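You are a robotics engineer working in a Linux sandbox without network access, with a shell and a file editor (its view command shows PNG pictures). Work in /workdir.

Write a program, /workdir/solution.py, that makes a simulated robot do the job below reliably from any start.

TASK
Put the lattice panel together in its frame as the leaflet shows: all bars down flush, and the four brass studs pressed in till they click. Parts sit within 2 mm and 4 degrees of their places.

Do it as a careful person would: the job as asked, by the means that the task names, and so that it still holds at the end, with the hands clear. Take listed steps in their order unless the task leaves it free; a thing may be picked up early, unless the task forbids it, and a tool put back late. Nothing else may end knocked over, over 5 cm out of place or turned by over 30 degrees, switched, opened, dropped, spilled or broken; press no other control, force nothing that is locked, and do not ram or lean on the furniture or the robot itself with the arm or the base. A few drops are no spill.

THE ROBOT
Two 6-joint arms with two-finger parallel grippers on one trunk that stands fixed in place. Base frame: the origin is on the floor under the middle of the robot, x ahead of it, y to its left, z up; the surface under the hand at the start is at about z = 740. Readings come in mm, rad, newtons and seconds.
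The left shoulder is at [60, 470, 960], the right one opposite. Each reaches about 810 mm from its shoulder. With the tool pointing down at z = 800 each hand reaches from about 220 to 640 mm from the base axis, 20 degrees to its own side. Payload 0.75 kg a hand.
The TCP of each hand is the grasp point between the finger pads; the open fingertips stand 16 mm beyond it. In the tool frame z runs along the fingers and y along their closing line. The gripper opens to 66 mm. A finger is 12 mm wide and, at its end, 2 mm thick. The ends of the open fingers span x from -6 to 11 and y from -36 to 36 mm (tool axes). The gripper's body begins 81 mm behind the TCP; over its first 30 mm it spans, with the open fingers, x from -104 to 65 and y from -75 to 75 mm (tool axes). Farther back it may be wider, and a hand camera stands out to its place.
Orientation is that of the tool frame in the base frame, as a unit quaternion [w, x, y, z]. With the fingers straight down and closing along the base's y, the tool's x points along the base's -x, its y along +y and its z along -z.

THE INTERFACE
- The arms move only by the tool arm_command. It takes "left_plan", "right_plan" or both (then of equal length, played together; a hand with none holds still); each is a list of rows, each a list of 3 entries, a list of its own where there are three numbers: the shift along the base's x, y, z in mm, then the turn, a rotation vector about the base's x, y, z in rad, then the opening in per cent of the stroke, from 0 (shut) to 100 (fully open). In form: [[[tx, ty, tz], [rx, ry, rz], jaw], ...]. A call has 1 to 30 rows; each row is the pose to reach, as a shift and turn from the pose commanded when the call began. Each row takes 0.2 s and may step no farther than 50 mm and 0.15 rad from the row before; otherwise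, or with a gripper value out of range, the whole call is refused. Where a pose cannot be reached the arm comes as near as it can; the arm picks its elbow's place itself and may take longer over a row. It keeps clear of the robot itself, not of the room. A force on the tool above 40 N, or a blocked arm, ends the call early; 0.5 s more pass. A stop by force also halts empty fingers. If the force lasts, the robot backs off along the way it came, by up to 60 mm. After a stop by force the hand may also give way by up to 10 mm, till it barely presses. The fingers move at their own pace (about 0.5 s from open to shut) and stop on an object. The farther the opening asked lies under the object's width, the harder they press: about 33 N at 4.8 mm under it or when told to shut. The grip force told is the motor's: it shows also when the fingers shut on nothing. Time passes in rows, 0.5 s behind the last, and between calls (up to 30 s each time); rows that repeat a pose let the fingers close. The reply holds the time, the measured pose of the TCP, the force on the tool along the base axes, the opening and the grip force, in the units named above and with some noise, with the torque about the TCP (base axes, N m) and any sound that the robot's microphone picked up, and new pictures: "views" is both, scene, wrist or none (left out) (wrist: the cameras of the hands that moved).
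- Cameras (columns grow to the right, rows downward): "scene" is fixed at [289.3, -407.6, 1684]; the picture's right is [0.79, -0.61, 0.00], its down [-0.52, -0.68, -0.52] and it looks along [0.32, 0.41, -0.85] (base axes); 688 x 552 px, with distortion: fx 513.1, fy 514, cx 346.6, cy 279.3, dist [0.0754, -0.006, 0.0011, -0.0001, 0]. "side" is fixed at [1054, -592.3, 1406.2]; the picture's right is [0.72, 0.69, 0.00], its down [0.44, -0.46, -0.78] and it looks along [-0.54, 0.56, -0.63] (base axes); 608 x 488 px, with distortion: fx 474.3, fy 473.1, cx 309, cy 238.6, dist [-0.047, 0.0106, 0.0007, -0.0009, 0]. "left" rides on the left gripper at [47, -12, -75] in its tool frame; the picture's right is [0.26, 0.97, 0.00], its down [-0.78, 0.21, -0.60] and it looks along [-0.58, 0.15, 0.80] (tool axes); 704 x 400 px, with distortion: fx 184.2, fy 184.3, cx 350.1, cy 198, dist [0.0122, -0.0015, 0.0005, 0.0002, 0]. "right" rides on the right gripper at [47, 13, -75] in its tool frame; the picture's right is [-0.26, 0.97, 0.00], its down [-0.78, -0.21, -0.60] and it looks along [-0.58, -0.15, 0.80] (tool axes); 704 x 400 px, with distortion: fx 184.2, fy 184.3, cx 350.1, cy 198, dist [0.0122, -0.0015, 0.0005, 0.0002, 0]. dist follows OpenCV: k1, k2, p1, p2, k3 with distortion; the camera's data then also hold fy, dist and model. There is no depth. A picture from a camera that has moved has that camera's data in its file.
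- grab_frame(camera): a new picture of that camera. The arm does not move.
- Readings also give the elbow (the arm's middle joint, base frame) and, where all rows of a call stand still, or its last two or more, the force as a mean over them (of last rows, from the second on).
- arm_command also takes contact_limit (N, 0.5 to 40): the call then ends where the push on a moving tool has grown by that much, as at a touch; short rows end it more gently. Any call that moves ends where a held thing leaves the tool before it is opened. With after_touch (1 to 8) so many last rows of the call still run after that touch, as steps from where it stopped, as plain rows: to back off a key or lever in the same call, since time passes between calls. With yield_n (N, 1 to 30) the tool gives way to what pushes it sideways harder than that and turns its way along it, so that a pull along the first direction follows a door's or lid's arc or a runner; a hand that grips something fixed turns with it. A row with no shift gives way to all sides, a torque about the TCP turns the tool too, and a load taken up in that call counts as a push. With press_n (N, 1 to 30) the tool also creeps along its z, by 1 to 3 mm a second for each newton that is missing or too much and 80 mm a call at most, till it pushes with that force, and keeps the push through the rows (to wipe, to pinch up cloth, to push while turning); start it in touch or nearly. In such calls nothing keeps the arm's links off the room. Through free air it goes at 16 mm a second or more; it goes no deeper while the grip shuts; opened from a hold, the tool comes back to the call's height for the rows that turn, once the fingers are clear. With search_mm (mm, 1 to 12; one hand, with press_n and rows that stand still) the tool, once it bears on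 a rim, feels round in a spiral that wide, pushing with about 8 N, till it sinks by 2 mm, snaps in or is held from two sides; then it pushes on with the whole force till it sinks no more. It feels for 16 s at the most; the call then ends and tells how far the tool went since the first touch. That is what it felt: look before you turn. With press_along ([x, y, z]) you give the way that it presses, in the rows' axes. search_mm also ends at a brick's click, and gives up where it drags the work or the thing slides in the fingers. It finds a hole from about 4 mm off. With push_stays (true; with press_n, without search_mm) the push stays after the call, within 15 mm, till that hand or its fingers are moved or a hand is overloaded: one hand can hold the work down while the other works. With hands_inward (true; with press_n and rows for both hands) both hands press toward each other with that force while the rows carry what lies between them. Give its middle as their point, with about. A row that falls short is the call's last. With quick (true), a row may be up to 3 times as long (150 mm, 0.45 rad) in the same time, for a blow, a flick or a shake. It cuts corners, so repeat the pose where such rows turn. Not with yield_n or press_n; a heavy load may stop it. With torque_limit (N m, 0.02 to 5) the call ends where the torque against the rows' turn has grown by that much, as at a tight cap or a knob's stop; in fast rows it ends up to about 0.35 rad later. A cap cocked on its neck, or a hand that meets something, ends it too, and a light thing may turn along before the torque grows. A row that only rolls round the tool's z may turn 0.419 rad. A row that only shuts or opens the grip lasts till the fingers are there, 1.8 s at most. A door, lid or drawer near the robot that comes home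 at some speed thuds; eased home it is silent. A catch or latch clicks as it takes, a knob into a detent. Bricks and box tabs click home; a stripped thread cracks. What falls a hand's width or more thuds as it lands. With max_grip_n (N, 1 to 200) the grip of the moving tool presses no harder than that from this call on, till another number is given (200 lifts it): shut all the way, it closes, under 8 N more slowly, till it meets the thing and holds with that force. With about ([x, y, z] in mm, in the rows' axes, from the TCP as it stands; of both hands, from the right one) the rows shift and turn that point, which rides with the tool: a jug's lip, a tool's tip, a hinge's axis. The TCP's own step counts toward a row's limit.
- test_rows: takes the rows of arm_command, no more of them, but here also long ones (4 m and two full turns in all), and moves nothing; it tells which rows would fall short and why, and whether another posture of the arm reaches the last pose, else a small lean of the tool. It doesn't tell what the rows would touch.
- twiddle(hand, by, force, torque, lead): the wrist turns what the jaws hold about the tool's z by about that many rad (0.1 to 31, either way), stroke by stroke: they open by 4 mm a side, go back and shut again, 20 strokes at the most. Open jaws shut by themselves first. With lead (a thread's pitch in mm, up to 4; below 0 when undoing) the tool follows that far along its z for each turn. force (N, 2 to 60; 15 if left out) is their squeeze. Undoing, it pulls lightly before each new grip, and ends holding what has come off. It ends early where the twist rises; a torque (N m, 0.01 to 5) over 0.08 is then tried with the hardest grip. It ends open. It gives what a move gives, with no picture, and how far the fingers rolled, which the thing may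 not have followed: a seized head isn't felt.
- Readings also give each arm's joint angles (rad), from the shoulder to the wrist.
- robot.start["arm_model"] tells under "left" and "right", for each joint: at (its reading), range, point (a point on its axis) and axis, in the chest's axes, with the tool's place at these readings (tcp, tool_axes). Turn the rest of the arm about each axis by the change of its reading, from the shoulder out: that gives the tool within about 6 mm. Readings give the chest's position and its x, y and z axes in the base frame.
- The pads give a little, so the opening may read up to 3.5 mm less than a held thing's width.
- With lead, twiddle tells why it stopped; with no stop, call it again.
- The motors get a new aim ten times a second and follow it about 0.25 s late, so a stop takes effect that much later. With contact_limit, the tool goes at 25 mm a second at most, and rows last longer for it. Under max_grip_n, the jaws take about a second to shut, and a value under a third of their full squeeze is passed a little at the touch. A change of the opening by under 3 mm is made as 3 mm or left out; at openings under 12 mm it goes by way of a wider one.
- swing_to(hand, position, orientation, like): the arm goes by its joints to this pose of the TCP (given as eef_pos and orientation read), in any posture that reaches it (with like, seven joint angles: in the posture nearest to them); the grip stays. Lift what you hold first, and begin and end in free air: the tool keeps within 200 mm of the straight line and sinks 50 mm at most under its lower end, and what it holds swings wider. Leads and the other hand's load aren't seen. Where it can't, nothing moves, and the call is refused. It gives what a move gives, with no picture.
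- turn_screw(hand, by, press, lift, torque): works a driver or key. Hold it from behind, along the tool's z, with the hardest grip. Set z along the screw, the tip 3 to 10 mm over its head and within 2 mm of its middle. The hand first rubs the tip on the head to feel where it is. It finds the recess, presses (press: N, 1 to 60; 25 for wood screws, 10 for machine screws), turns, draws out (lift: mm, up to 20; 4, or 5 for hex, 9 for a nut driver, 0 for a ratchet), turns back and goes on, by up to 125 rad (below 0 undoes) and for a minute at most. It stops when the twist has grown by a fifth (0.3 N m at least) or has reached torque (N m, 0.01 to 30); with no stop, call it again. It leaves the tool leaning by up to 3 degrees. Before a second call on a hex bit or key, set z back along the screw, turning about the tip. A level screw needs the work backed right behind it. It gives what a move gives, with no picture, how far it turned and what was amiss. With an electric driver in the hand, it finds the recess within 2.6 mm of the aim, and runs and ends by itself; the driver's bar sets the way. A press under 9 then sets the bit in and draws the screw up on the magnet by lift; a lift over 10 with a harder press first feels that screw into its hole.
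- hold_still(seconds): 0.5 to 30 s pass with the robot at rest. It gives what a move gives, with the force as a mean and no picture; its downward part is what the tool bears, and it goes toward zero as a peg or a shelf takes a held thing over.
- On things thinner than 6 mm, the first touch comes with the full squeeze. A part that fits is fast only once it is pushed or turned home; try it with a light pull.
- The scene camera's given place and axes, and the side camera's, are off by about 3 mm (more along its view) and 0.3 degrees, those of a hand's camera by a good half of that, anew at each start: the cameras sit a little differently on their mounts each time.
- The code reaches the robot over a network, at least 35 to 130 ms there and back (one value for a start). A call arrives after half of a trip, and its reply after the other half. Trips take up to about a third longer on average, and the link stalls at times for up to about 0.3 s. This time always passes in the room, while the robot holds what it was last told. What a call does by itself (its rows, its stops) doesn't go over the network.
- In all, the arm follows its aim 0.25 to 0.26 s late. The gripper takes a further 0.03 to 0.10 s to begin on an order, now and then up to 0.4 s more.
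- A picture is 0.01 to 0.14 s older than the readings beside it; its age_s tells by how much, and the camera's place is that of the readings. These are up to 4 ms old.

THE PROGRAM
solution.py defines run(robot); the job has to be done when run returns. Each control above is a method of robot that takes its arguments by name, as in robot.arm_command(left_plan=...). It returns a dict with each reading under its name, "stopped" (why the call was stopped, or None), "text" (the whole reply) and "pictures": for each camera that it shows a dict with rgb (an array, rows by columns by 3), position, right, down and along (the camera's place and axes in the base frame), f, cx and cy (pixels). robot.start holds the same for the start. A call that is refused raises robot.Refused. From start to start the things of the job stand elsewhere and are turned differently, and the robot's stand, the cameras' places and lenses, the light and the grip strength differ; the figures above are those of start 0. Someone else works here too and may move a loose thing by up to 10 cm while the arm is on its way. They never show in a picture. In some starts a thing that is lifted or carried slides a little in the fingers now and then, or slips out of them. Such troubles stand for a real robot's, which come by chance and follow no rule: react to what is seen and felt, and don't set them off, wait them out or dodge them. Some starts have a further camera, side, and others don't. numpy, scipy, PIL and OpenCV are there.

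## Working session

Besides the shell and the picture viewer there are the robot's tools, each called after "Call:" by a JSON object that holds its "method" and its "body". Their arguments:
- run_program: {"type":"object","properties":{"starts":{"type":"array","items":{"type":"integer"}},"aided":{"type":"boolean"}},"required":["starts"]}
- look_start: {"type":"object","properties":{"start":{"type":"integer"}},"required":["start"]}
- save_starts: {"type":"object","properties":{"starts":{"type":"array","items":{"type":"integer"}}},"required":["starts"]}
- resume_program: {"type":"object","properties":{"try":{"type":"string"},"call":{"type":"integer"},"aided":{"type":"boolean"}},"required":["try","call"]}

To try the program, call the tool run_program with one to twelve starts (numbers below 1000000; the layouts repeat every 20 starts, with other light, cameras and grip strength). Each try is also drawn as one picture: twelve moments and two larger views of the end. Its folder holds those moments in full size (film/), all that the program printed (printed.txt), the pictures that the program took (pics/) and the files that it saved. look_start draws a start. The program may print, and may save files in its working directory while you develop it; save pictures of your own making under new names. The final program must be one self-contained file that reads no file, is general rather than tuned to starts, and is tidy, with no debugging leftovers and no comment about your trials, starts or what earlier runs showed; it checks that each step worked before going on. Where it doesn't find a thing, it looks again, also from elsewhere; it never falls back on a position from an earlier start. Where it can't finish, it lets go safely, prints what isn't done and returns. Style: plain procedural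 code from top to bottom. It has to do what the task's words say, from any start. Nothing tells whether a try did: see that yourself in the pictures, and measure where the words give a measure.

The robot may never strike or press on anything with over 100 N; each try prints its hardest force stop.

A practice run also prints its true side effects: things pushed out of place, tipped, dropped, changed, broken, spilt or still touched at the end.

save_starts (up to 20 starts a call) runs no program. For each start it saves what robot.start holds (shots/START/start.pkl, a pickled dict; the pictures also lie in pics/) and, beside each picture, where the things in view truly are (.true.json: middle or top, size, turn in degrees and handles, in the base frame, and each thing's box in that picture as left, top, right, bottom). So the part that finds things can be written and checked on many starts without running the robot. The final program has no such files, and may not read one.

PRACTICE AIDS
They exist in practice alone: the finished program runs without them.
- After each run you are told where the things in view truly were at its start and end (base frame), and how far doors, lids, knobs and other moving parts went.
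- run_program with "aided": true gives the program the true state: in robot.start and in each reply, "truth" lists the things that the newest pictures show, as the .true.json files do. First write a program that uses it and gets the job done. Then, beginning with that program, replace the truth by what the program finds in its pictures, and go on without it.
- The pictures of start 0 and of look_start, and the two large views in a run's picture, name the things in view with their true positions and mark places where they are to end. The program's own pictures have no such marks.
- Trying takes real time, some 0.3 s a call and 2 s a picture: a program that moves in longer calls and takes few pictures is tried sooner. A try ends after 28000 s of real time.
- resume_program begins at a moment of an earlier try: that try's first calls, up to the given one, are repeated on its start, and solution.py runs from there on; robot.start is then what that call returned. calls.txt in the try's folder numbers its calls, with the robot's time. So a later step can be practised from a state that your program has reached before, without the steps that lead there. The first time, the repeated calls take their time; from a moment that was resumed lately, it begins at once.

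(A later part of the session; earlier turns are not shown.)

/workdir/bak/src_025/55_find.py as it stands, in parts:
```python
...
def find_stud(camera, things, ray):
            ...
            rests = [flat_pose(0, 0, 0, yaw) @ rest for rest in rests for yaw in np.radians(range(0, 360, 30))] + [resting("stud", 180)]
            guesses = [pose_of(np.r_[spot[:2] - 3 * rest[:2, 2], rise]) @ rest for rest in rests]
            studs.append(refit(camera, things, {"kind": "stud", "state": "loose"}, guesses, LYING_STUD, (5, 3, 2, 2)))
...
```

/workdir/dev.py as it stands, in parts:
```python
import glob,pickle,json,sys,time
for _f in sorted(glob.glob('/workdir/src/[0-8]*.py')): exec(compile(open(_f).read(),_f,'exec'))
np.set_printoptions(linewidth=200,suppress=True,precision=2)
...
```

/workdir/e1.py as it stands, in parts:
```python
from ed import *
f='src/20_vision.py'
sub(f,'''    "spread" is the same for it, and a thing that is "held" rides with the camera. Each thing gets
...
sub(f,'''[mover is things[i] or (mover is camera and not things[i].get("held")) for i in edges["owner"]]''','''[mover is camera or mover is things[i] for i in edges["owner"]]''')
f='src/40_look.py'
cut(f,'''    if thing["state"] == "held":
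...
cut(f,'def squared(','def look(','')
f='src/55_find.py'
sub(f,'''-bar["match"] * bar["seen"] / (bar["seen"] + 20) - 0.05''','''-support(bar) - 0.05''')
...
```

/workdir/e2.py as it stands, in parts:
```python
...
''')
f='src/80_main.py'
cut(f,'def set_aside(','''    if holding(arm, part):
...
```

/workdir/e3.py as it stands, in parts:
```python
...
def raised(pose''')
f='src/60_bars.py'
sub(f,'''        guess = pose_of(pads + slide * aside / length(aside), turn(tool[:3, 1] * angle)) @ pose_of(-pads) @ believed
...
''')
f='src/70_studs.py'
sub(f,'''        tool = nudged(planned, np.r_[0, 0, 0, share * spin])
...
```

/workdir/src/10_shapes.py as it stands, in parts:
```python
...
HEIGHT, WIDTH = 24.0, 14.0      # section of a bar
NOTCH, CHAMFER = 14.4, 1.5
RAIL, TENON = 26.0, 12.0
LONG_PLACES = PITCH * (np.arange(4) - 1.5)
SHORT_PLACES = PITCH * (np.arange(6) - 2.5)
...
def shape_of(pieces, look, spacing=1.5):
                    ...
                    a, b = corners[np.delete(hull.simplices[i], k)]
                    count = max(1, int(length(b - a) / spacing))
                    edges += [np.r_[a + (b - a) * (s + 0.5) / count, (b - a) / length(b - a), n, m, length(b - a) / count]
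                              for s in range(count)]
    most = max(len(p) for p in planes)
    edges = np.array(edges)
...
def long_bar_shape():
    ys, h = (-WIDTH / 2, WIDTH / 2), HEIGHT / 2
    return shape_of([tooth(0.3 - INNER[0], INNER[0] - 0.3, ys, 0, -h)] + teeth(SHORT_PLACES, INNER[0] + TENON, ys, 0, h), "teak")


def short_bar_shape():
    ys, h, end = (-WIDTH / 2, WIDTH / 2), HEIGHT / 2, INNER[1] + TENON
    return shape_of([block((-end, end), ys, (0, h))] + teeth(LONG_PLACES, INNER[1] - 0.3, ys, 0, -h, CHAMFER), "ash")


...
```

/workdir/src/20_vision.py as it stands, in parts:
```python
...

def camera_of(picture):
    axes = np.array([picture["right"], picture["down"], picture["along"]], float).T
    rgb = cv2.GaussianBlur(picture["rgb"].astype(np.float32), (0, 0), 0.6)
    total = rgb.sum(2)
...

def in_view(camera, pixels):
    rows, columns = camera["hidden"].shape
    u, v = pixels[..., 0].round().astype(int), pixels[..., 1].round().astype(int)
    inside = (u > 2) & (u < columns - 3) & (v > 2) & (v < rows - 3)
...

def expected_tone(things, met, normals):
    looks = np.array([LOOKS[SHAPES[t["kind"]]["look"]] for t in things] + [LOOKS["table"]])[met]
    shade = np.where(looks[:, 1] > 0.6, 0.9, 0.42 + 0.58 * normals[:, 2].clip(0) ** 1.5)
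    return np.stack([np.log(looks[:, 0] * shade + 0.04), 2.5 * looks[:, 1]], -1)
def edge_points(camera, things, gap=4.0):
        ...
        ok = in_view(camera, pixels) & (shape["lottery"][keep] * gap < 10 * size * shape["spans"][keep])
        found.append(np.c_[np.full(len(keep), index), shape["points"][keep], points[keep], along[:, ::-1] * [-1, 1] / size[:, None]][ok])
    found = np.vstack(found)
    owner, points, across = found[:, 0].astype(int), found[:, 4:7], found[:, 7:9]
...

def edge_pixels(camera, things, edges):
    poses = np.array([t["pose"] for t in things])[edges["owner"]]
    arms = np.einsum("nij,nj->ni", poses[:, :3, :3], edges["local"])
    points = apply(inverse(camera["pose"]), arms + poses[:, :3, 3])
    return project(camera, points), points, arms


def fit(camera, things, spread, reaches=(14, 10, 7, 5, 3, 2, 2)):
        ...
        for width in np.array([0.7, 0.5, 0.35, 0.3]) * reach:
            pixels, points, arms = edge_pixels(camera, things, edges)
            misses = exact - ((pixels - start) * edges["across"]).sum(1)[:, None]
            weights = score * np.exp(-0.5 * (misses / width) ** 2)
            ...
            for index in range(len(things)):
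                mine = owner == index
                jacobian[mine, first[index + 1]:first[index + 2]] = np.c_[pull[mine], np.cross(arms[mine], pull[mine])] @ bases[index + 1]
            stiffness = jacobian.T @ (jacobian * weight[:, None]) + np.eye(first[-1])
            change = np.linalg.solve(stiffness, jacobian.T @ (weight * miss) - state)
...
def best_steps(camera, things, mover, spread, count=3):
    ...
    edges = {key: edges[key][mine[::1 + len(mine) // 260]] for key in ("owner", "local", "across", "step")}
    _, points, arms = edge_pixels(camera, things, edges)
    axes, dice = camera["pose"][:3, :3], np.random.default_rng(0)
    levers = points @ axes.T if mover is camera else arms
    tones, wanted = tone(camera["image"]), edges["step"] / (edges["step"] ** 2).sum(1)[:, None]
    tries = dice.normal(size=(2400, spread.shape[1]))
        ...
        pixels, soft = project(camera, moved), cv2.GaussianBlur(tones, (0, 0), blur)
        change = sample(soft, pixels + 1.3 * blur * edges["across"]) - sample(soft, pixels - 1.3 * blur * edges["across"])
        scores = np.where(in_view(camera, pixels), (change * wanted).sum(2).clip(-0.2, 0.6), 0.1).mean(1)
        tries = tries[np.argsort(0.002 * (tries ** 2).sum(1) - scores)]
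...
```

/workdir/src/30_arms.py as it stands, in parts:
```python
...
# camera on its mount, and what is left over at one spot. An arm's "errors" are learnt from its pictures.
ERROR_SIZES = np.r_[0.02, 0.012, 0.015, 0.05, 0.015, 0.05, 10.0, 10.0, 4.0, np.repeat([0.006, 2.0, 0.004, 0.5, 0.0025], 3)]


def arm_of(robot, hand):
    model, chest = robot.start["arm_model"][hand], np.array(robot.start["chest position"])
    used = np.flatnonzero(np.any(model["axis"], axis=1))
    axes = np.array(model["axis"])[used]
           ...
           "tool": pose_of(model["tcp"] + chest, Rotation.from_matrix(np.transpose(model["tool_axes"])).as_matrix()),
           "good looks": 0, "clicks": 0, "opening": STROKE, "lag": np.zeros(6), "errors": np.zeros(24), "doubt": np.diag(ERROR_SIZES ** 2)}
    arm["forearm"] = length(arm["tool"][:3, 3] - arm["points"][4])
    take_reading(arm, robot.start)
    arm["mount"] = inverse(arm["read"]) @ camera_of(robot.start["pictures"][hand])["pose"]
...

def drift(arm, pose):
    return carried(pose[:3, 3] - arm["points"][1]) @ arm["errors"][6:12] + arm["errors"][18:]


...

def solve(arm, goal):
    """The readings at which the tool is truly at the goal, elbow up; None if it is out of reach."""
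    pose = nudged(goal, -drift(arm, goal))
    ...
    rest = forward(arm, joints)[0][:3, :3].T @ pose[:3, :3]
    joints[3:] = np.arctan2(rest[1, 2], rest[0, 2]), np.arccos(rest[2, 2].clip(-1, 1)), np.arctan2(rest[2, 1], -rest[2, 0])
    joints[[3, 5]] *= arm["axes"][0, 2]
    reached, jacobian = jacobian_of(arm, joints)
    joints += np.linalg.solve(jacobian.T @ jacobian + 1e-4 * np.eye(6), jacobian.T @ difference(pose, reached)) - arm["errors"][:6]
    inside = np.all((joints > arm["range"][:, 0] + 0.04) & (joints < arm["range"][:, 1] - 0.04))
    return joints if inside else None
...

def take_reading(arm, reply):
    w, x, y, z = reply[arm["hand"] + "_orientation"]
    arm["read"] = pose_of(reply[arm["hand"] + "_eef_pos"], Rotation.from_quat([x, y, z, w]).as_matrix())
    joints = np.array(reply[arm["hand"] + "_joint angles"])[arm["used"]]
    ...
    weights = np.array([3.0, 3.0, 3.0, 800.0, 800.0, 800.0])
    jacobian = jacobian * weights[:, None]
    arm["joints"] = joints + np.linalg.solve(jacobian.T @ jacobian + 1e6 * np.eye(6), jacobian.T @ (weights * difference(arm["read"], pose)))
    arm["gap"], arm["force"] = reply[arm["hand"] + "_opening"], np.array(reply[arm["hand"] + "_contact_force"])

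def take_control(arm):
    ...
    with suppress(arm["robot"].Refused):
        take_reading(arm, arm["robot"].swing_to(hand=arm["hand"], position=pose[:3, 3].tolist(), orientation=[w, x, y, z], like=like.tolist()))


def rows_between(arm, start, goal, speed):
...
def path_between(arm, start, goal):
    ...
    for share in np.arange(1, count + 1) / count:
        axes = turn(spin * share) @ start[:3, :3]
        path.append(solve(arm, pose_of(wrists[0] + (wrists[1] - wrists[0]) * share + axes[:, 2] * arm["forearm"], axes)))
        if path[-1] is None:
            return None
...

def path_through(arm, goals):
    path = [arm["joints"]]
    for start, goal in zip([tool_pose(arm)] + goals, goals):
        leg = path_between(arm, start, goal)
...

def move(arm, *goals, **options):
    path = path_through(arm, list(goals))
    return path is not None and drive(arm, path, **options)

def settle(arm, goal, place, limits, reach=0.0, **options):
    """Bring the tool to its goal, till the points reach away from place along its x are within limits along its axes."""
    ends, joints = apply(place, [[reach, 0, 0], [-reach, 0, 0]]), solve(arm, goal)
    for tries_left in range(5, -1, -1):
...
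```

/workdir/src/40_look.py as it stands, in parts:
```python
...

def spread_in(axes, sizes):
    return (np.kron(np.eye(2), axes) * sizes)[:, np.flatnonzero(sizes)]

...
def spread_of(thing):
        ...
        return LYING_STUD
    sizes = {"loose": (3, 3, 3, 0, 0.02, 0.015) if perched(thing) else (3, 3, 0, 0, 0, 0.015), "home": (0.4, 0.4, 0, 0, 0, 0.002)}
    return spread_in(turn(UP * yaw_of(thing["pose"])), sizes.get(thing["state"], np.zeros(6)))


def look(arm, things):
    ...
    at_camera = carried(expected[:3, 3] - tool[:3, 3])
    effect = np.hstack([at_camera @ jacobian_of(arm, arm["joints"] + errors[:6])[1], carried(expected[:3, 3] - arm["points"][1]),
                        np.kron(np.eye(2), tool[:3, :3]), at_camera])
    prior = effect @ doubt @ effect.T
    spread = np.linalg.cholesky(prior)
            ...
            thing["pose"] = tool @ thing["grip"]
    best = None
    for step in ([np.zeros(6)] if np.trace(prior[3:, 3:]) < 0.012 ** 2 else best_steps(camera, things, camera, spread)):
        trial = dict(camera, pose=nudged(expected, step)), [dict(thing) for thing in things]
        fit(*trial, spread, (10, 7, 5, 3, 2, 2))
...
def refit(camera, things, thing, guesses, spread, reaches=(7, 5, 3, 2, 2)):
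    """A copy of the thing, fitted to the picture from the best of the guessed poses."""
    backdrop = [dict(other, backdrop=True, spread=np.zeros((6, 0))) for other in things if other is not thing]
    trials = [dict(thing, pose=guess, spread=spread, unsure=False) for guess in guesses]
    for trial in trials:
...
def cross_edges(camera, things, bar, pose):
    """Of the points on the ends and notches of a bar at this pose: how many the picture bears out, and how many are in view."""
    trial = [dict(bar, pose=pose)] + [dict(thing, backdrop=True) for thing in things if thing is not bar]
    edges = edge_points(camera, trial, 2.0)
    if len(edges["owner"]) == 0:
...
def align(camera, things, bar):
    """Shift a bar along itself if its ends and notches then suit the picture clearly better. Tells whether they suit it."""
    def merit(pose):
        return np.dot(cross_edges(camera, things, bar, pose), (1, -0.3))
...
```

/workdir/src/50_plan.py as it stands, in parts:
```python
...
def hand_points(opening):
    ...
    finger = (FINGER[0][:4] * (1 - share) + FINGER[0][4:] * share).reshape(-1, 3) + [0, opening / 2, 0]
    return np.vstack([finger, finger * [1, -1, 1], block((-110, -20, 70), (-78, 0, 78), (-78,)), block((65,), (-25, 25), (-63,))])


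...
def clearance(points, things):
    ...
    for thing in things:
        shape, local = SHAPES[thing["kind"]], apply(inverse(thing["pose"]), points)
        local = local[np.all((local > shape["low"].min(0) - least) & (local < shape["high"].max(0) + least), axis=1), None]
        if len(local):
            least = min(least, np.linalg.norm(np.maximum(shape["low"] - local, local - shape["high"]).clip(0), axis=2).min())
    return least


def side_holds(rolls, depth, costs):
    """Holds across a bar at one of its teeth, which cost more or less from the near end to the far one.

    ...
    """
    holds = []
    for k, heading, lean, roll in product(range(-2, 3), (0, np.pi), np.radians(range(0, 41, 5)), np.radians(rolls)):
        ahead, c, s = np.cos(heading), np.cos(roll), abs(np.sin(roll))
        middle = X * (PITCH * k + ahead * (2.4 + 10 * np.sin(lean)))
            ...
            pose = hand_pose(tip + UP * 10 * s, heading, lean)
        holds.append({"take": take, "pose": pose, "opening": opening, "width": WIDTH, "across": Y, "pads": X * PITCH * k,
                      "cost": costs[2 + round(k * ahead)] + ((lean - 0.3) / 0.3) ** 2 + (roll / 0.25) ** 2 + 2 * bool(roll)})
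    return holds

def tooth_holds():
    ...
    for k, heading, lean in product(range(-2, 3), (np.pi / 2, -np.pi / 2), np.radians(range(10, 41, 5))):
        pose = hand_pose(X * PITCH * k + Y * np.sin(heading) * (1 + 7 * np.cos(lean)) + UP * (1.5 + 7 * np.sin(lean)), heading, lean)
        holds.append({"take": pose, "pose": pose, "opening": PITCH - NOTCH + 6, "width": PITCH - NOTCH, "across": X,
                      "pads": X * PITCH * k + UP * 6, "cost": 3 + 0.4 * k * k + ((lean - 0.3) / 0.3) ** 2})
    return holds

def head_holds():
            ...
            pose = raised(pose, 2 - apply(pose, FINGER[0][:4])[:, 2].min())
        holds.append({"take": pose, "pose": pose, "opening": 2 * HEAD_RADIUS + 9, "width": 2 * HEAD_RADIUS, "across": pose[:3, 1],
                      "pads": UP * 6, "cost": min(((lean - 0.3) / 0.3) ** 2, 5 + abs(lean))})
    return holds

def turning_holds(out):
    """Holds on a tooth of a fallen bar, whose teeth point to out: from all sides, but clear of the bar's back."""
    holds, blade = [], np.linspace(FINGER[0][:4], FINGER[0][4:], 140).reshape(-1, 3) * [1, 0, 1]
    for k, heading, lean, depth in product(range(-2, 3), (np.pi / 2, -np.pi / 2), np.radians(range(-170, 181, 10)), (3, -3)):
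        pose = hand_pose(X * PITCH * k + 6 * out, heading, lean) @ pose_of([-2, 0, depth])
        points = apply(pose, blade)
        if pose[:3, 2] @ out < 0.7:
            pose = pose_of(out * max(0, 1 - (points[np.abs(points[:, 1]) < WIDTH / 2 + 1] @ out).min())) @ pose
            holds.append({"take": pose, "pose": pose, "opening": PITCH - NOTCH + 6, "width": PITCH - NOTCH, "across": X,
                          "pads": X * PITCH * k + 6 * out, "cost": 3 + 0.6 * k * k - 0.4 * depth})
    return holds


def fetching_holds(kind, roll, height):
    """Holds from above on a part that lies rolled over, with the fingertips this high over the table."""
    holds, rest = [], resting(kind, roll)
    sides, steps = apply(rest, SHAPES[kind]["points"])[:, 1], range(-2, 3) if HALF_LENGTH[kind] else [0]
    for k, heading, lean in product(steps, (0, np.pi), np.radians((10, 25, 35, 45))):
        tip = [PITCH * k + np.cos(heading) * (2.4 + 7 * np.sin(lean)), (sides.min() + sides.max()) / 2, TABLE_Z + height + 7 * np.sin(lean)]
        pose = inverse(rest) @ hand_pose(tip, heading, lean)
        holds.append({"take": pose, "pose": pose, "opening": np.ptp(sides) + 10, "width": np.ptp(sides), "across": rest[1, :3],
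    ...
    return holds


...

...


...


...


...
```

```bash
cd /workdir; python3 - <<'E'
from ed import *
f='src/10_shapes.py'
sub(f,'''                    count = max(1, int(length(b - a) / spacing))
                    edges += [np.r_[a + (b - a) * (s + 0.5) / count, (b - a) / length(b - a), n, m, length(b - a) / count]
                              for s in range(count)]
''','''                    span = length(b - a)
                    count = max(1, int(span / spacing))
                    edges += [np.r_[a + (b - a) * (s + 0.5) / count, (b - a) / span, n, m, span / count]
                              for s in range(count)]
''')
sub(f,'''    return shape_of([tooth(0.3 - INNER[0], INNER[0] - 0.3, ys, 0, -h)] + teeth(SHORT_PLACES, INNER[0] + TENON, ys, 0, h), "teak")
''','''    spine = tooth(0.3 - INNER[0], INNER[0] - 0.3, ys, 0, -h)
    return shape_of([spine] + teeth(SHORT_PLACES, INNER[0] + TENON, ys, 0, h), "teak")
''')
sub(f,'''    return shape_of([block((-end, end), ys, (0, h))] + teeth(LONG_PLACES, INNER[1] - 0.3, ys, 0, -h, CHAMFER), "ash")
''','''    spine = block((-end, end), ys, (0, h))
    return shape_of([spine] + teeth(LONG_PLACES, INNER[1] - 0.3, ys, 0, -h, CHAMFER), "ash")
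''')
f='src/20_vision.py'
sub(f,'''        found.append(np.c_[np.full(len(keep), index), shape["points"][keep], points[keep], along[:, ::-1] * [-1, 1] / size[:, None]][ok])
''','''        across = along[:, ::-1] * [-1, 1] / size[:, None]
        found.append(np.c_[np.full(len(keep), index), shape["points"][keep], points[keep], across][ok])
''')
sub(f,'''                mine = owner == index
                jacobian[mine, first[index + 1]:first[index + 2]] = np.c_[pull[mine], np.cross(arms[mine], pull[mine])] @ bases[index + 1]
''','''                mine, columns = owner == index, slice(first[index + 1], first[index + 2])
                jacobian[mine, columns] = np.c_[pull[mine], np.cross(levers[mine], pull[mine])] @ bases[index + 1]
''')
sub(f,'''            pixels, points, arms = edge_pixels(camera, things, edges)
''','''            pixels, points, levers = edge_pixels(camera, things, edges)
''')
sub(f,'''def edge_pixels(camera, things, edges):
    poses = np.array([t["pose"] for t in things])[edges["owner"]]
    arms = np.einsum("nij,nj->ni", poses[:, :3, :3], edges["local"])
    points = apply(inverse(camera["pose"]), arms + poses[:, :3, 3])
    return project(camera, points), points, arms
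''','''def edge_pixels(camera, things, edges):
    """The edge points in the picture, in the camera's axes, and from their things' origins."""
    poses = np.array([t["pose"] for t in things])[edges["owner"]]
    levers = np.einsum("nij,nj->ni", poses[:, :3, :3], edges["local"])
    points = apply(inverse(camera["pose"]), levers + poses[:, :3, 3])
    return project(camera, points), points, levers
''')
sub(f,'''    _, points, arms = edge_pixels(camera, things, edges)
''','''    _, points, levers = edge_pixels(camera, things, edges)
''')
sub(f,'''    levers = points @ axes.T if mover is camera else arms
''','''    levers = points @ axes.T if mover is camera else levers
''')
sub(f,'''        change = sample(soft, pixels + 1.3 * blur * edges["across"]) - sample(soft, pixels - 1.3 * blur * edges["across"])
''','''        aside = 1.3 * blur * edges["across"]
        change = sample(soft, pixels + aside) - sample(soft, pixels - aside)
''')
sub(f,'''def camera_of(picture):
''','''def camera_of(picture):
    """A picture's camera, with its image in colours relative to the table's."""
''')
sub(f,'''def in_view(camera, pixels):
''','''def in_view(camera, pixels):
    """Which of the pixels lie in the picture and are not hidden by the robot."""
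''')
sub(f,'''def expected_tone(things, met, normals):
''','''def expected_tone(things, met, normals):
    """The tones that the faces which some rays have met should have."""
''')

f='src/30_arms.py'
sub(f,'''ERROR_SIZES = np.r_[0.02, 0.012, 0.015, 0.05, 0.015, 0.05, 10.0, 10.0, 4.0, np.repeat([0.006, 2.0, 0.004, 0.5, 0.0025], 3)]
''','''ERROR_SIZES = np.r_[0.02, 0.012, 0.015, 0.05, 0.015, 0.05,
                    10.0, 10.0, 4.0, np.repeat([0.006, 2.0, 0.004, 0.5, 0.0025], 3)]
''')
sub(f,'''def arm_of(robot, hand):
''','''def arm_of(robot, hand):
    """An arm's model, its latest readings and what has been learnt about it."""
''')
sub(f,'''           "good looks": 0, "clicks": 0, "opening": STROKE, "lag": np.zeros(6), "errors": np.zeros(24), "doubt": np.diag(ERROR_SIZES ** 2)}
''','''           "good looks": 0, "clicks": 0, "opening": STROKE,
           "lag": np.zeros(6), "errors": np.zeros(24), "doubt": np.diag(ERROR_SIZES ** 2)}
''')
sub(f,'''def drift(arm, pose):
''','''def drift(arm, pose):
    """The part of the tool's error that does not come from the joints' readings."""
''')
sub(f,'''    joints[3:] = np.arctan2(rest[1, 2], rest[0, 2]), np.arccos(rest[2, 2].clip(-1, 1)), np.arctan2(rest[2, 1], -rest[2, 0])
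''','''    joints[3:] = (np.arctan2(rest[1, 2], rest[0, 2]), np.arccos(rest[2, 2].clip(-1, 1)),
                  np.arctan2(rest[2, 1], -rest[2, 0]))
''')
sub(f,'''    joints += np.linalg.solve(jacobian.T @ jacobian + 1e-4 * np.eye(6), jacobian.T @ difference(pose, reached)) - arm["errors"][:6]
''','''    joints += damped_step(jacobian, difference(pose, reached), 1e-4) - arm["errors"][:6]
''')
sub(f,'''def solve(arm, goal):
''','''def damped_step(jacobian, miss, damping):
    return np.linalg.solve(jacobian.T @ jacobian + damping * np.eye(6), jacobian.T @ miss)


def solve(arm, goal):
''')
sub(f,'''def take_reading(arm, reply):
''','''def take_reading(arm, reply):
    """Note the readings; the joints' are refined by the tool's pose, which is told more finely."""
''')
sub(f,'''    jacobian = jacobian * weights[:, None]
    arm["joints"] = joints + np.linalg.solve(jacobian.T @ jacobian + 1e6 * np.eye(6), jacobian.T @ (weights * difference(arm["read"], pose)))
''','''    arm["joints"] = joints + damped_step(jacobian * weights[:, None], weights * difference(arm["read"], pose), 1e6)
''')
sub(f,'''        take_reading(arm, arm["robot"].swing_to(hand=arm["hand"], position=pose[:3, 3].tolist(), orientation=[w, x, y, z], like=like.tolist()))
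''','''        take_reading(arm, arm["robot"].swing_to(hand=arm["hand"], position=pose[:3, 3].tolist(),
                                                orientation=[w, x, y, z], like=like.tolist()))
''')
sub(f,'''        axes = turn(spin * share) @ start[:3, :3]
        path.append(solve(arm, pose_of(wrists[0] + (wrists[1] - wrists[0]) * share + axes[:, 2] * arm["forearm"], axes)))
''','''        wrist, axes = wrists[0] + (wrists[1] - wrists[0]) * share, turn(spin * share) @ start[:3, :3]
        path.append(solve(arm, pose_of(wrist + axes[:, 2] * arm["forearm"], axes)))
''')
sub(f,'''def path_through(arm, goals):
''','''def path_through(arm, goals):
    """Joint angles from where the arm is through the goals; None if one is out of reach or a joint would jump."""
''')
sub(f,'''def move(arm, *goals, **options):
''','''def move(arm, *goals, **options):
    """Take the tool through the goals on straight lines. Tells whether it went all the way."""
''')
sub(f,'''    """Bring the tool to its goal, till the points reach away from place along its x are within limits along its axes."""
''','''    """Correct the tool toward its goal. Tells whether it is near enough.

    The miss is judged at the two points that lie reach from place along its x, by limits along its axes.
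    """
''')

f='src/40_look.py'
sub(f,'''def spread_in(axes, sizes):
''','''def without(things, part):
    return [thing for thing in things if thing is not part]


def of_kind(things, kind):
    return [thing for thing in things if thing["kind"] == kind]


def spread_in(axes, sizes):
    """Likely shifts along these axes and turns about them, as the columns of a matrix."""
''')
sub(f,'''    sizes = {"loose": (3, 3, 3, 0, 0.02, 0.015) if perched(thing) else (3, 3, 0, 0, 0, 0.015), "home": (0.4, 0.4, 0, 0, 0, 0.002)}
''','''    sizes = {"loose": (3, 3, 3, 0, 0.02, 0.015) if perched(thing) else (3, 3, 0, 0, 0, 0.015),
             "home": (0.4, 0.4, 0, 0, 0, 0.002)}
''')
sub(f,'''    effect = np.hstack([at_camera @ jacobian_of(arm, arm["joints"] + errors[:6])[1], carried(expected[:3, 3] - arm["points"][1]),
                        np.kron(np.eye(2), tool[:3, :3]), at_camera])
''','''    effect = np.hstack([at_camera @ jacobian_of(arm, arm["joints"] + errors[:6])[1],
                        carried(expected[:3, 3] - arm["points"][1]), np.kron(np.eye(2), tool[:3, :3]), at_camera])
''')
sub(f,'''    best = None
    for step in ([np.zeros(6)] if np.trace(prior[3:, 3:]) < 0.012 ** 2 else best_steps(camera, things, camera, spread)):
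''','''    best, well_known = None, np.trace(prior[3:, 3:]) < 0.012 ** 2
    for step in [np.zeros(6)] if well_known else best_steps(camera, things, camera, spread):
''')
sub(f,'''for other in things if other is not thing]
    trials''','''for other in without(things, thing)]
    trials''')
sub(f,'''    """Of the points on the ends and notches of a bar at this pose: how many the picture bears out, and how many are in view."""
    trial = [dict(bar, pose=pose)] + [dict(thing, backdrop=True) for thing in things if thing is not bar]
''','''    """Of the points on a bar's ends and notches at this pose: how many the picture bears out, and how many it shows."""
    trial = [dict(bar, pose=pose)] + [dict(thing, backdrop=True) for thing in without(things, bar)]
''')
sub(f,'''    """Shift a bar along itself if its ends and notches then suit the picture clearly better. Tells whether they suit it."""
''','''    """Shift a bar along itself if its ends and notches then suit the picture clearly better. Tells whether they do."""
''')

f='src/50_plan.py'
sub(f,'''    return np.vstack([finger, finger * [1, -1, 1], block((-110, -20, 70), (-78, 0, 78), (-78,)), block((65,), (-25, 25), (-63,))])
''','''    body, camera = block((-110, -20, 70), (-78, 0, 78), (-78,)), block((65,), (-25, 25), (-63,))
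    return np.vstack([finger, finger * [1, -1, 1], body, camera])
''')
sub(f,'''        shape, local = SHAPES[thing["kind"]], apply(inverse(thing["pose"]), points)
        local = local[np.all((local > shape["low"].min(0) - least) & (local < shape["high"].max(0) + least), axis=1), None]
        if len(local):
            least = min(least, np.linalg.norm(np.maximum(shape["low"] - local, local - shape["high"]).clip(0), axis=2).min())
''','''        low, high = SHAPES[thing["kind"]]["low"], SHAPES[thing["kind"]]["high"]
        local = apply(inverse(thing["pose"]), points)
        local = local[np.all((local > low.min(0) - least) & (local < high.max(0) + least), axis=1), None]
        if len(local):
            least = min(least, np.linalg.norm(np.maximum(low - local, local - high).clip(0), axis=2).min())
''')
sub(f,'''def side_holds(rolls, depth, costs):
''','''def hold_of(take, pose, opening, width, across, pads, cost):
    """A way to hold a part, in the part's axes.

    The tool stands at take, so wide open, before it shuts, and at pose once it holds; the pads then lie
    width apart along across, and pads is the point between them.
    """
    return {"take": take, "pose": pose, "opening": opening, "width": width, "across": across, "pads": pads,
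            "cost": cost}


def lean_cost(lean):
    return ((lean - 0.3) / 0.3) ** 2


def side_holds(rolls, depth, costs):
''')
sub(f,'''        holds.append({"take": take, "pose": pose, "opening": opening, "width": WIDTH, "across": Y, "pads": X * PITCH * k,
                      "cost": costs[2 + round(k * ahead)] + ((lean - 0.3) / 0.3) ** 2 + (roll / 0.25) ** 2 + 2 * bool(roll)})
''','''        cost = costs[2 + round(k * ahead)] + lean_cost(lean) + (roll / 0.25) ** 2 + 2 * bool(roll)
        holds.append(hold_of(take, pose, opening, WIDTH, Y, X * PITCH * k, cost))
''')
sub(f,'''        pose = hand_pose(X * PITCH * k + Y * np.sin(heading) * (1 + 7 * np.cos(lean)) + UP * (1.5 + 7 * np.sin(lean)), heading, lean)
        holds.append({"take": pose, "pose": pose, "opening": PITCH - NOTCH + 6, "width": PITCH - NOTCH, "across": X,
                      "pads": X * PITCH * k + UP * 6, "cost": 3 + 0.4 * k * k + ((lean - 0.3) / 0.3) ** 2})
''','''        tip = X * PITCH * k + Y * np.sin(heading) * (1 + 7 * np.cos(lean)) + UP * (1.5 + 7 * np.sin(lean))
        pose, cost = hand_pose(tip, heading, lean), 3 + 0.4 * k * k + lean_cost(lean)
        holds.append(hold_of(pose, pose, TOOTH + 6, TOOTH, X, X * PITCH * k + UP * 6, cost))
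''')
sub('src/10_shapes.py','''NOTCH, CHAMFER = 14.4, 1.5
''','''NOTCH, CHAMFER = 14.4, 1.5
TOOTH = PITCH - NOTCH           # what stands between two notches
''')
sub(f,'''    holds = []
    for heading, lean in product(np.radians(range(0, 360, 15)), np.radians([*range(-170, -40, 10), *range(-40, 60, 5), *range(60, 181, 10)])):
''','''    holds, leans = [], [*range(-170, -40, 10), *range(-40, 60, 5), *range(60, 181, 10)]
    for heading, lean in product(np.radians(range(0, 360, 15)), np.radians(leans)):
''')
sub(f,'''        holds.append({"take": pose, "pose": pose, "opening": 2 * HEAD_RADIUS + 9, "width": 2 * HEAD_RADIUS, "across": pose[:3, 1],
                      "pads": UP * 6, "cost": min(((lean - 0.3) / 0.3) ** 2, 5 + abs(lean))})
''','''        cost = min(lean_cost(lean), 5 + abs(lean))
        holds.append(hold_of(pose, pose, 2 * HEAD_RADIUS + 9, 2 * HEAD_RADIUS, pose[:3, 1], UP * 6, cost))
''')
cut(f,'''    holds, blade = [], np.linspace(FINGER''','''# How far rolled over a fallen''','''    holds, blade = [], np.linspace(FINGER[0][:4], FINGER[0][4:], 140).reshape(-1, 3) * [1, 0, 1]
    leans = np.radians(range(-170, 181, 10))
    for k, heading, lean, depth in product(range(-2, 3), (np.pi / 2, -np.pi / 2), leans, (3, -3)):
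        pads = X * PITCH * k + 6 * out
        pose = hand_pose(pads, heading, lean) @ pose_of([-2, 0, depth])
        points = apply(pose, blade)
        if pose[:3, 2] @ out < 0.7:
            pose = pose_of(out * max(0, 1 - (points[np.abs(points[:, 1]) < WIDTH / 2 + 1] @ out).min())) @ pose
            holds.append(hold_of(pose, pose, TOOTH + 6, TOOTH, X, pads, 3 + 0.6 * k * k - 0.4 * depth))
    return holds


def fetching_holds(kind, roll, height):
    """Holds from above on a part that lies rolled over, with the fingertips this high over the table."""
    holds, rest = [], resting(kind, roll)
    sides, steps = apply(rest, SHAPES[kind]["points"])[:, 1], range(-2, 3) if HALF_LENGTH[kind] else [0]
    for k, heading, lean in product(steps, (0, np.pi), np.radians((10, 25, 35, 45))):
        tip = [PITCH * k + np.cos(heading) * (2.4 + 7 * np.sin(lean)), (sides.min() + sides.max()) / 2,
               TABLE_Z + height + 7 * np.sin(lean)]
        pose = inverse(rest) @ hand_pose(tip, heading, lean)
        cost = (4 if HALF_LENGTH[kind] else 12) + 0.6 * k * k + lean_cost(lean)
        holds.append(hold_of(pose, pose, np.ptp(sides) + 10, np.ptp(sides), rest[1, :3], X * PITCH * k, cost))
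    return holds


# Holds that serve to seat a part, further ones that serve only to move a bar, and those for a fallen part.
HOLDS = {"long": side_holds([0], 21, (1, 0.3, 0, 1.3, 3)) + tooth_holds(),
         "short": side_holds([0], 17, (0, 3, 3, 4, 5)), "stud": head_holds()}
ROUGH_HOLDS = {kind: side_holds([-35, -25, -15, 0, 15, 25, 35], 21, (1, 0.3, 0, 1.3, 3)) for kind in ("long", "short")}
FALLEN_HOLDS = {"long": turning_holds(UP) + fetching_holds("long", 90, 3) + fetching_holds("long", 180, 11),
                "short": turning_holds(-UP) + fetching_holds("short", 90, 3) + fetching_holds("short", 180, 11),
                "stud": HOLDS["stud"] + fetching_holds("stud", STUD_TILT, 1.5)}

''')
sub(f,'HOLDS[kind] + ROUGH_HOLDS[kind])','HOLDS[kind] + ROUGH_HOLDS.get(kind, []))')
sub(f,'''TUMBLES = {"long": {10: 20, 20: 22, 90: 50, 105: 53, 135: 55, 180: 80}, "stud": {STUD_TILT: 20, 90: 35, 105: 45, 180: 80}}
TUMBLES["short"] = TUMBLES["long"]
''','''BAR_TUMBLES = {10: 20, 20: 22, 90: 50, 105: 53, 135: 55, 180: 80}
TUMBLES = {"long": BAR_TUMBLES, "short": BAR_TUMBLES, "stud": {STUD_TILT: 20, 90: 35, 105: 45, 180: 80}}
''')
sub(f,'''    return np.inf if room < 0.5 else (max(0, stretch - 567) / 7) ** 2 + max(0, 5 - room) + 6 * max(0, 0.6 - joints[4]) + 0.1 * joints[5] ** 2
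''','''    if room < 0.5:
        return np.inf
    return (max(0, stretch - 567) / 7) ** 2 + max(0, 5 - room) + 6 * max(0, 0.6 - joints[4]) + 0.1 * joints[5] ** 2
''')
sub(f,'''    others = [thing for thing in things if thing is not part]
    best, least''','''    others = without(things, part)
    best, least''')
sub(f,'''    return [(cost, nudged(place, np.r_[0, 0, 0, UP * yaw])) for yaw in np.radians(range(0, 360, 15 if kind == "stud" else 180))]
''','''    yaws = np.radians(range(0, 360, 15 if kind == "stud" else 180))
    return [(cost, nudged(place, np.r_[0, 0, 0, UP * yaw])) for yaw in yaws]
''')
cut(f,'''    ground, others = raised(things[0]''','''def plan_carry''','''    kind, ground = part["kind"], raised(things[0]["pose"], -things[0]["pose"][2, 3])
    places = [ground @ pose_of([x, -INNER[1] - RAIL - gap, 0]) @ resting(kind, roll)
              for gap in (55, 90, 125, 160) for x in (0, 50, -50, 100)]
    free = [place for place in places if clearance(apply(place, outline_points(kind)), without(things, part)) > 22]
    return free[:10 if roll else 4]


def relay_places(things, part):
    """Free places to stand a part on its way: a stud in a hole, a bar on the table."""
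    if part["kind"] != "stud":
        return table_places(things, part)
    holes, others = slots_of(things[0]["pose"], "stud"), without(things[1:], part)
    return [hole for hole in holes if clearance(apply(hole, [UP * HEAD_HEIGHT / 2]), others) > 5]


''')
sub(f,'''    kind, others = part["kind"], [thing for thing in things if thing is not part]
''','''    kind, others = part["kind"], without(things, part)
''')
sub(f,'''        onward = [way for roll, cost in TUMBLES[kind].items() for rank, place in enumerate(table_places(things, part, roll))
''','''        onward = [way for roll, cost in TUMBLES[kind].items()
                  for rank, place in enumerate(table_places(things, part, roll))
''')
sub(f,'''def withdrawn(arm, tool, rise, back):
''','''# ---------------------------------------------------------------- travelling

# How far up and how far back toward the shoulder the hand may go round, the shortest ways first.
DETOURS = sorted(product((0, 25, 55, 90, 150), (0, 40, -40, 80, 130, 200)), key=lambda way: way[0] + 0.4 * abs(way[1]))


def withdrawn(arm, tool, rise, back):
''')
sub(f,'''    """How far points lie too low over the parts, too near the robot's stand, and too far behind the frame, where the leaflet leans."""
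''','''    """How far points lie too low over the parts, too near the stand, and too near the leaflet behind the frame."""
''')
sub(f,'''    """The tool shifted straight toward the robot till these points of it lie in front of the leaflet; None if they do."""
''','''    """The tool shifted toward the robot till these points of it lie in front of the leaflet; None if they do."""
''')
sub(f,'''    for rise, back in sorted(product((0, 25, 55, 90, 150), (0, 40, -40, 80, 130, 200)), key=lambda detour: detour[0] + 0.4 * abs(detour[1])):
''','''    for rise, back in DETOURS:
''')
sub(f,'''                way = np.vstack([np.linspace(a, b, 3 + int(12 * np.abs(b - a).max())) for a, b in zip([arm["joints"]] + path, path)])
''','''                legs = zip([arm["joints"]] + path, path)
                way = np.vstack([np.linspace(a, b, 3 + int(12 * np.abs(b - a).max())) for a, b in legs])
''')

f='src/55_find.py'
sub(f,'''    return COUNTS[kind] - sum(thing["kind"] == kind for thing in things)
''','''    return COUNTS[kind] - len(of_kind(things, kind))
''')
sub(f,'''        if frame["match"] > 0.45:
            return things.append(frame)
''','''        if frame["match"] > 0.45:
            things.append(frame)
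            return
''')
sub(f,'''def find_holder(camera, things):
    """Find the holder by the row of studs that stand in it."""
    top = pose_of(UP * (TABLE_Z + HOLDER_HEIGHT))
    row = [top @ pose_of(X * x) for x in HOLDER_PLACES]
    for score, place in sightings(camera, "stud", row, 1):
''','''def holes_of(holder):
    return [holder @ pose_of(X * x) for x in HOLDER_PLACES]


def find_holder(camera, things):
    """Find the holder by the row of studs that stand in it."""
    top = pose_of(UP * (TABLE_Z + HOLDER_HEIGHT))
    for score, place in sightings(camera, "stud", holes_of(top), 1):
''')
sub(f,'''"pose": holder["pose"] @ pose_of(X * x)} for x in HOLDER_PLACES]''','''"pose": hole} for hole in holes_of(holder["pose"])]''')
sub(f,'''    """The pose of a bar that the camera sees as this level one, if it lies on the things and has tipped as far as it can."""
''','''    """The pose of a bar that the camera sees as this level one, once it has tipped on the things as far as it can."""
''')
sub(f,'''    ends, shares, slopes = axis_points({"kind": kind, "pose": pose}, -4)[[0, -1]], np.linspace(-1, 1, 100), np.arange(-40, 41)
''','''    ends = axis_points({"kind": kind, "pose": pose}, -4)[[0, -1]]
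    shares, slopes = np.linspace(-1, 1, 100), np.arange(-40, 41)
''')
sub(f,'''    alike, camera = [thing for thing in things if thing["kind"] == kind], dict(camera, hidden=camera["hidden"].copy())
    for bar in alike:
''','''    camera = dict(camera, hidden=camera["hidden"].copy())
    for bar in of_kind(things, kind):
''')
sub(f,'''            for slot in slots_of(things[0]["pose"], kind):
                if roll == rise == 0 and length(difference(place, slot)[:2]) < 12 and abs(place[:3, 0] @ slot[:3, 1]) < 0.06:
                    guesses += [slanted(slot, HALF_LENGTH[kind], heights) for heights in product((0, HEIGHT / 2), repeat=2)]
''','''            for slot in slots_of(things[0]["pose"], kind) if roll == rise == 0 else []:
                if length(difference(place, slot)[:2]) < 12 and abs(place[:3, 0] @ slot[:3, 1]) < 0.06:
                    guesses += ways_in(slot, kind)
''')
sub(f,'''        if missing(things, kind) and bar["match"] > 0.55 and bar["seen"] > 25 and not any(same_bar(camera, bar, other) for other in alike):
            things.append(bar)
            alike.append(bar)
''','''        if missing(things, kind) and bar["match"] > 0.55 and bar["seen"] > 25:
            if not any(same_bar(camera, bar, other) for other in of_kind(things, kind)):
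                things.append(bar)
''')
cut(f,'def same_bar(','def find_all(','')
sub(f,'''def find_bars(camera, things, kind):
''','''def slanted(slot, half, heights, shift=0.0):
    """A bar over its slot with its two ends (at -half and at half) at these heights, shifted along itself."""
    return slot @ pose_of([shift, 0, np.mean(heights)], turn(Y * np.arcsin((heights[0] - heights[1]) / (2 * half))))


def ways_in(slot, kind):
    """The poses of a bar in this slot, with either end down in its pocket or caught on top of it."""
    return [slanted(slot, HALF_LENGTH[kind], heights) for heights in product((0, HEIGHT / 2), repeat=2)]


def same_bar(camera, bar, other):
    """Whether the camera sees much of a bar where it sees the other."""
    eye = camera["pose"][:3, 3]
    return np.mean(cast(eye, axis_points(bar) - eye, [other])[1] == 0) > 0.3


def find_bars(camera, things, kind):
''')
sub(f,'''    if things and not any(thing["kind"] == "holder" for thing in things):
''','''    if things and not of_kind(things, "holder"):
''')
sub(f,'''        rays = cv2.convertPointsToHomogeneous(cv2.undistortPoints(outline.astype(float), lens, np.array(camera["dist"])))[:, 0]
''','''        rays = cv2.undistortPoints(outline.astype(float), lens, np.array(camera["dist"]))
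        rays = cv2.convertPointsToHomogeneous(rays)[:, 0]
''')
sub(f,'''        known = any(thing["kind"] == "stud" and off_ray(camera, ray, thing["pose"]) < 14 for thing in things)
        if ray[2] < 0 and 7 < narrow and wide < 45 and np.all((spot > AREA[0, 0]) & (spot < AREA[-1, -1])) and not known:
''','''        known = any(off_ray(camera, ray, stud["pose"]) < 14 for stud in of_kind(things, "stud"))
        in_reach = ray[2] < 0 and np.all((spot > AREA[0, 0]) & (spot < AREA[-1, -1]))
        if in_reach and 7 < narrow and wide < 45 and not known:
''')
sub(f,'''    rests = [flat_pose(0, 0, 0, yaw) @ resting("stud", roll) for roll in (STUD_TILT, 90) for yaw in np.radians(range(0, 360, 20))]
''','''    rests = [flat_pose(0, 0, 0, yaw) @ resting("stud", roll)
             for roll in (STUD_TILT, 90) for yaw in np.radians(range(0, 360, 20))] + [resting("stud", 180)]
''')
sub(f,''' for rest in rests + [resting("stud", 180)]]''',''' for rest in rests]''')
sub(f,'''    both = np.array([cast(eye, rays, [stud] + things)[1] == 0, sample(brass_of(camera), pixels[None])[0]]) * in_view(camera, pixels)
''','''    expected, shown = cast(eye, rays, [stud] + things)[1] == 0, sample(brass_of(camera), pixels[None])[0]
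    both = np.array([expected, shown]) * in_view(camera, pixels)
''')
cut(f,'''    holes = slots_of(things[0]["pose"], "stud") + [thing''','''    for favour, guess''','''    holes = slots_of(things[0]["pose"], "stud")
    holes += [hole for holder in of_kind(things, "holder") for hole in holes_of(holder["pose"])]
    standing = spread_in(np.eye(3), (1, 1, 2, 0, 0, 0))
    guesses = [(0.12, raised(hole, PROUD / 2), standing) for hole in holes if off_ray(camera, ray, hole) < 8]
    guesses += [(0.03, pose, LYING_STUD) for pose in believed]
    guesses += [(0, pose, LYING_STUD) for pose in stud_guesses(camera, things, ray)]
''')
cut(f,'''    side, middle = np.sign(arm["points"][1][1]), things[0]''','''def displaced(''','''    side = np.sign(arm["points"][1][1])
    middle = things[0]["pose"][:3, 3] if things else np.r_[AREA.mean((0, 1)), TABLE_Z]
    return [hand_pose(middle + [x, side * y, z], side * np.radians(heading), np.radians(lean))
            for x, y, z, heading, lean in VIEWS]


''')
sub(f,'''ON_TABLE = spread_in(np.eye(3), (3, 3, 0, 0, 0, 0.03))
''','''ON_TABLE = spread_in(np.eye(3), (3, 3, 0, 0, 0, 0.03))

# Where the left hand looks round from: its fingertips from the frame's middle, its heading and its lean in degrees.
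VIEWS = ((-120, 110, 130, -30, 10), (-60, 100, 75, -90, 25), (-60, 220, 75, -10, 25), (-150, 330, 170, 0, 10),
         (-300, 130, 170, -20, 0))
''')
s=open('src/50_plan.py').read().rstrip('\n')
open('src/50_plan.py','w').write(s+'''


def make_way(arms, things, busy=None):
    """Park all arms but the busy one. Tells whether they are parked."""
    return all([park(arm, things) for arm in arms if arm is not busy])
''')
sub(f,'''[:3] if any(thing["kind"] == "holder" for thing in things) else []:''','''[:3] if of_kind(things, "holder") else []:''')
sub(f,'''def hide_arm(camera, arm):
    tool = tool_pose(arm)
''','''def hide_arm(camera, arm):
    """Mark what an arm and its hand hide from a fixed camera."""
    tool = tool_pose(arm)
''')
sub(f,'''    for link, radius in ((places[[1, 2]], 65), (places[[2, 4]], 55), (np.array([places[4], apply(tool, -80 * UP)]), 50)):
''','''    for link, radius in ((places[[1, 2]], 65), (places[[2, 4]], 55), ([places[4], apply(tool, -80 * UP)], 50)):
''')

f='src/60_bars.py'
sub(f,'''def holding(arm, part):
''','''def holding(arm, part):
    """Whether the fingers stand as far apart as the part is wide."""
''')
sub(f,'''    things[:] = [thing for thing in things if thing is not part]
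''','''    things[:] = without(things, part)
''')
sub(f,'''stud_near(camera, [thing for thing in things if thing is not part], believed''','''stud_near(camera, without(things, part), believed''')
cut(f,'''    """Bring the hand over the part, and again''','''        change = difference(part''','''    """Bring the hand over the part, and again if that lies elsewhere than believed. Tells whether the hand is ready."""
    others = without(things, part)
    for _ in range(3):
        believed = part["pose"]
        over = raised(believed @ hold["take"], HOVER)
        if not (travel(arm, things, over, hold["opening"]) and sight(arm, things, part)):
            return False
''')
sub(f,'''    if settle(arm, above, place, (3, 1.2, 3)) and move(arm, goal, speed=15) and settle(arm, goal, place, (1.2, 1.0, 1.2)):
''','''    lined_up = settle(arm, above, place, (3, 1.2, 3))
    if lined_up and move(arm, goal, speed=15) and settle(arm, goal, place, (1.2, 1.0, 1.2)):
''')
sub(f,'''look(arm, things), [thing for thing in things if thing is not part]''','''look(arm, things), without(things, part)''')
sub(f,'''    """Bring the held part over the place and see how it sits in the fingers."""''','''    """Bring the held part over the place and see how it sits in the fingers. Tells whether it is there, still held."""''')
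sub(f,'''    done = move(arm, raised(place, -1) @ in_hand, speed=6, force=TOUCH) and holding(arm, part) and let_go(arm, part, place)
    if done and not upright(place):
        forget(things, part)
    return done
''','''    if not (move(arm, raised(place, -1) @ in_hand, speed=6, force=TOUCH) and holding(arm, part)):
        return False
    let_go(arm, part, place)
    if not upright(place):
        forget(things, part)
    return True
''')
sub(f,'''    lift(arm)
    return True


def put_down''','''    lift(arm)


def put_down''')
cut(f,'def slanted(','def end_offsets(','')
cut(f,'''    """Look from the side at a bar''','''    for arm in sorted(arms''','''    """Look from the side at a bar in or on its slot: the heights of its ends; None if no hand sees it there."""
    spread = spread_in(slot[:3, :3], (0.5, 0.3, 2, 0, 0.015, 0.002))
''')
sub(f,'''bar, guesses, spread_in(slot[:3, :3], (0.5, 0.3, 2, 0, 0.015, 0.002)))''','''bar, ways_in(slot, bar["kind"]), spread)''')

f='src/70_studs.py'
sub(f,'''hole @ stud["hold"]["pose"], [thing for thing in things if thing is not stud]
''','''hole @ stud["hold"]["pose"], without(things, stud)
''')
sub(f,'''        if (1 - share) * length(spin) < 0.2 and strain(arm, raised(tool, RELEASE), others, stud["hold"]["width"] + 7) < np.inf:
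''','''        reachable = strain(arm, raised(tool, RELEASE), others, stud["hold"]["width"] + 7) < np.inf
        if reachable and (1 - share) * length(spin) < 0.2:
''')
sub(f,'''    """Touch down at the goal and push harder step by step, keeping the fingertips on the spot. Tells whether it clicked."""
''','''    """Touch down at the goal and push harder step by step, with the tips kept on the spot. Tells whether it clicked."""
''')
f='src/80_main.py'
sub(f,'''    frame, studs = things[0]["pose"], [thing["pose"][:3, 3] for thing in things if thing["kind"] == "stud"] or [np.zeros(3)]
    shorts = slots_of(frame, "short")
    holes = sorted(slots_of(frame, "stud"), key=lambda hole: -length(hole[:3, 3] - studs[-1] * [0, 1, 1]))
    return [(kind, slot) for kind, slots in (("long", slots_of(frame, "long")), ("short", shorts + shorts[::-1]), ("stud", holes)) for slot in slots]
''','''    longs, shorts, holes = (slots_of(things[0]["pose"], kind) for kind in ("long", "short", "stud"))
    for stud in of_kind(things, "stud")[-1:]:
        holes.sort(key=lambda hole: -length(hole[:3, 3] - stud["pose"][:3, 3] * [0, 1, 1]))
    rounds = (("long", longs), ("short", shorts), ("short", shorts[::-1]), ("stud", holes))
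    return [(kind, slot) for kind, slots in rounds for slot in slots]
''')
sub(f,'''    if part["kind"] == "stud" and upright(place):
        return seat_stud(arm, things, part, place) and let_go(arm, part, raised(place, PROUD))
    if last:
        return seat_bar(arm, things, part, place) and let_go(arm, part, place)
    return put_down(arm, things, part, place)
''','''    if part["kind"] == "stud" and upright(place):
        seated, rest = seat_stud(arm, things, part, place), raised(place, PROUD)
    elif last:
        seated, rest = seat_bar(arm, things, part, place), place
    else:
        return put_down(arm, things, part, place)
    if seated:
        let_go(arm, part, rest)
    return seated
''')
sub(f,'''    kind, others = part["kind"], [thing for thing in things if thing is not part]
''','''    kind, others = part["kind"], without(things, part)
''')
sub(f,'''        points = apply(tool_pose(arm) @ part["grip"], outline_points(part["kind"]))
        drop = next(d for d in range(1000) if points[:, 2].min() - d < TABLE_Z or clearance(points - UP * d, others) < 1)
''','''        points, drop = apply(tool_pose(arm) @ part["grip"], outline_points(kind)), 0
        while points[:, 2].min() - drop >= TABLE_Z and clearance(points - UP * drop, others) >= 1:
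            drop += 1
''')
cut(f,'''def bring(''','''    _, arm, hold, place, last, part''','''def in_the_way(things, part):
    """Whether a part is a bar that lies on the frame, against it or on others."""
    return perched(part) or part["kind"] != "stud" and clearance(axis_points(part), things[:1]) < HEIGHT


def bring(arms, things, kind, slot):
    """Take a loose part one carry nearer to the slot; one that is in the way goes first."""
    parts = [part for part in of_kind(things, kind) if part["state"] == "loose"]
    parts = [part for part in parts if in_the_way(things, part)] or parts
    plans = [plan_carry(arms, things, part, slot) + (part,) for part in parts]
''')
sub(f,'''    for part in things:
        offset = inverse(slot) @ part["pose"]
        if part["kind"] == kind and length(offset[:2, 3]) < 5 and offset[2, 2] > 0.95 and (kind == "stud" or abs(offset[0, 0]) > 0.99):
''','''    for part in of_kind(things, kind):
        offset = inverse(slot) @ part["pose"]
        if length(offset[:2, 3]) < 5 and offset[2, 2] > 0.95 and (kind == "stud" or abs(offset[0, 0]) > 0.99):
''')
# uniform spacing between the files
import glob
for i,g in enumerate(sorted(glob.glob('src/[0-8]*.py'))):
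    s=open(g).read().strip('\n');open(g,'w').write(('\n\n' if i else '')+s+'\n')
E
for f in src/[0-8]*.py; do awk -v f=$(basename $f) 'length>120{print f":"NR": "$0}' $f; done; cat src/[0-8]*.py > /tmp/final.py; python3 /tmp/final.py; wc /tmp/final.py; grep -n "is not part\|is not bar\|is not stud" /tmp/final.py
python3 - <<'E'
import glob,numpy as np
def load(d):
    g={}
    for f in sorted(glob.glob(d+'/[0-8]*.py')): exec(compile(open(f).read(),f,'exec'),g)
    return g
a,b=load('/workdir/bak/src_032a'),load('/workdir/src')
for n in ('HOLDS','ROUGH_HOLDS','FALLEN_HOLDS'):
    for k in a[n]:
        A,B=a[n][k],b[n].get(k,[]);assert len(A)==len(B)
        print(n,k,len(A),max([np.abs(np.array(x[q])-np.array(y[q])).max() for x,y in zip(A,B) for q in x]+[0]))
for k in a['SHAPES']: print(k,max(np.abs(a['SHAPES'][k][q]-b['SHAPES'][k][q]).max() for q in a['SHAPES'][k] if q!='look'))
E
```

```text
 1765 11796 88016 /tmp/final.py
632:    return [thing for thing in things if thing is not part]
713:        spread, alone = 2.5 * spread_of(part), [dict(thing, backdrop=thing is not part) for thing in things]
HOLDS long 160 0.0
HOLDS short 90 0.0
HOLDS stud 1104 0.0
ROUGH_HOLDS long 630 0.0
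ROUGH_HOLDS short 630 0.0
ROUGH_HOLDS stud 0 0
FALLEN_HOLDS long 620 0.0
FALLEN_HOLDS short 620 0.0
FALLEN_HOLDS stud 1112 0.0
frame 0.0
long 0.0
short 0.0
stud 0.0
holder 0.0
```

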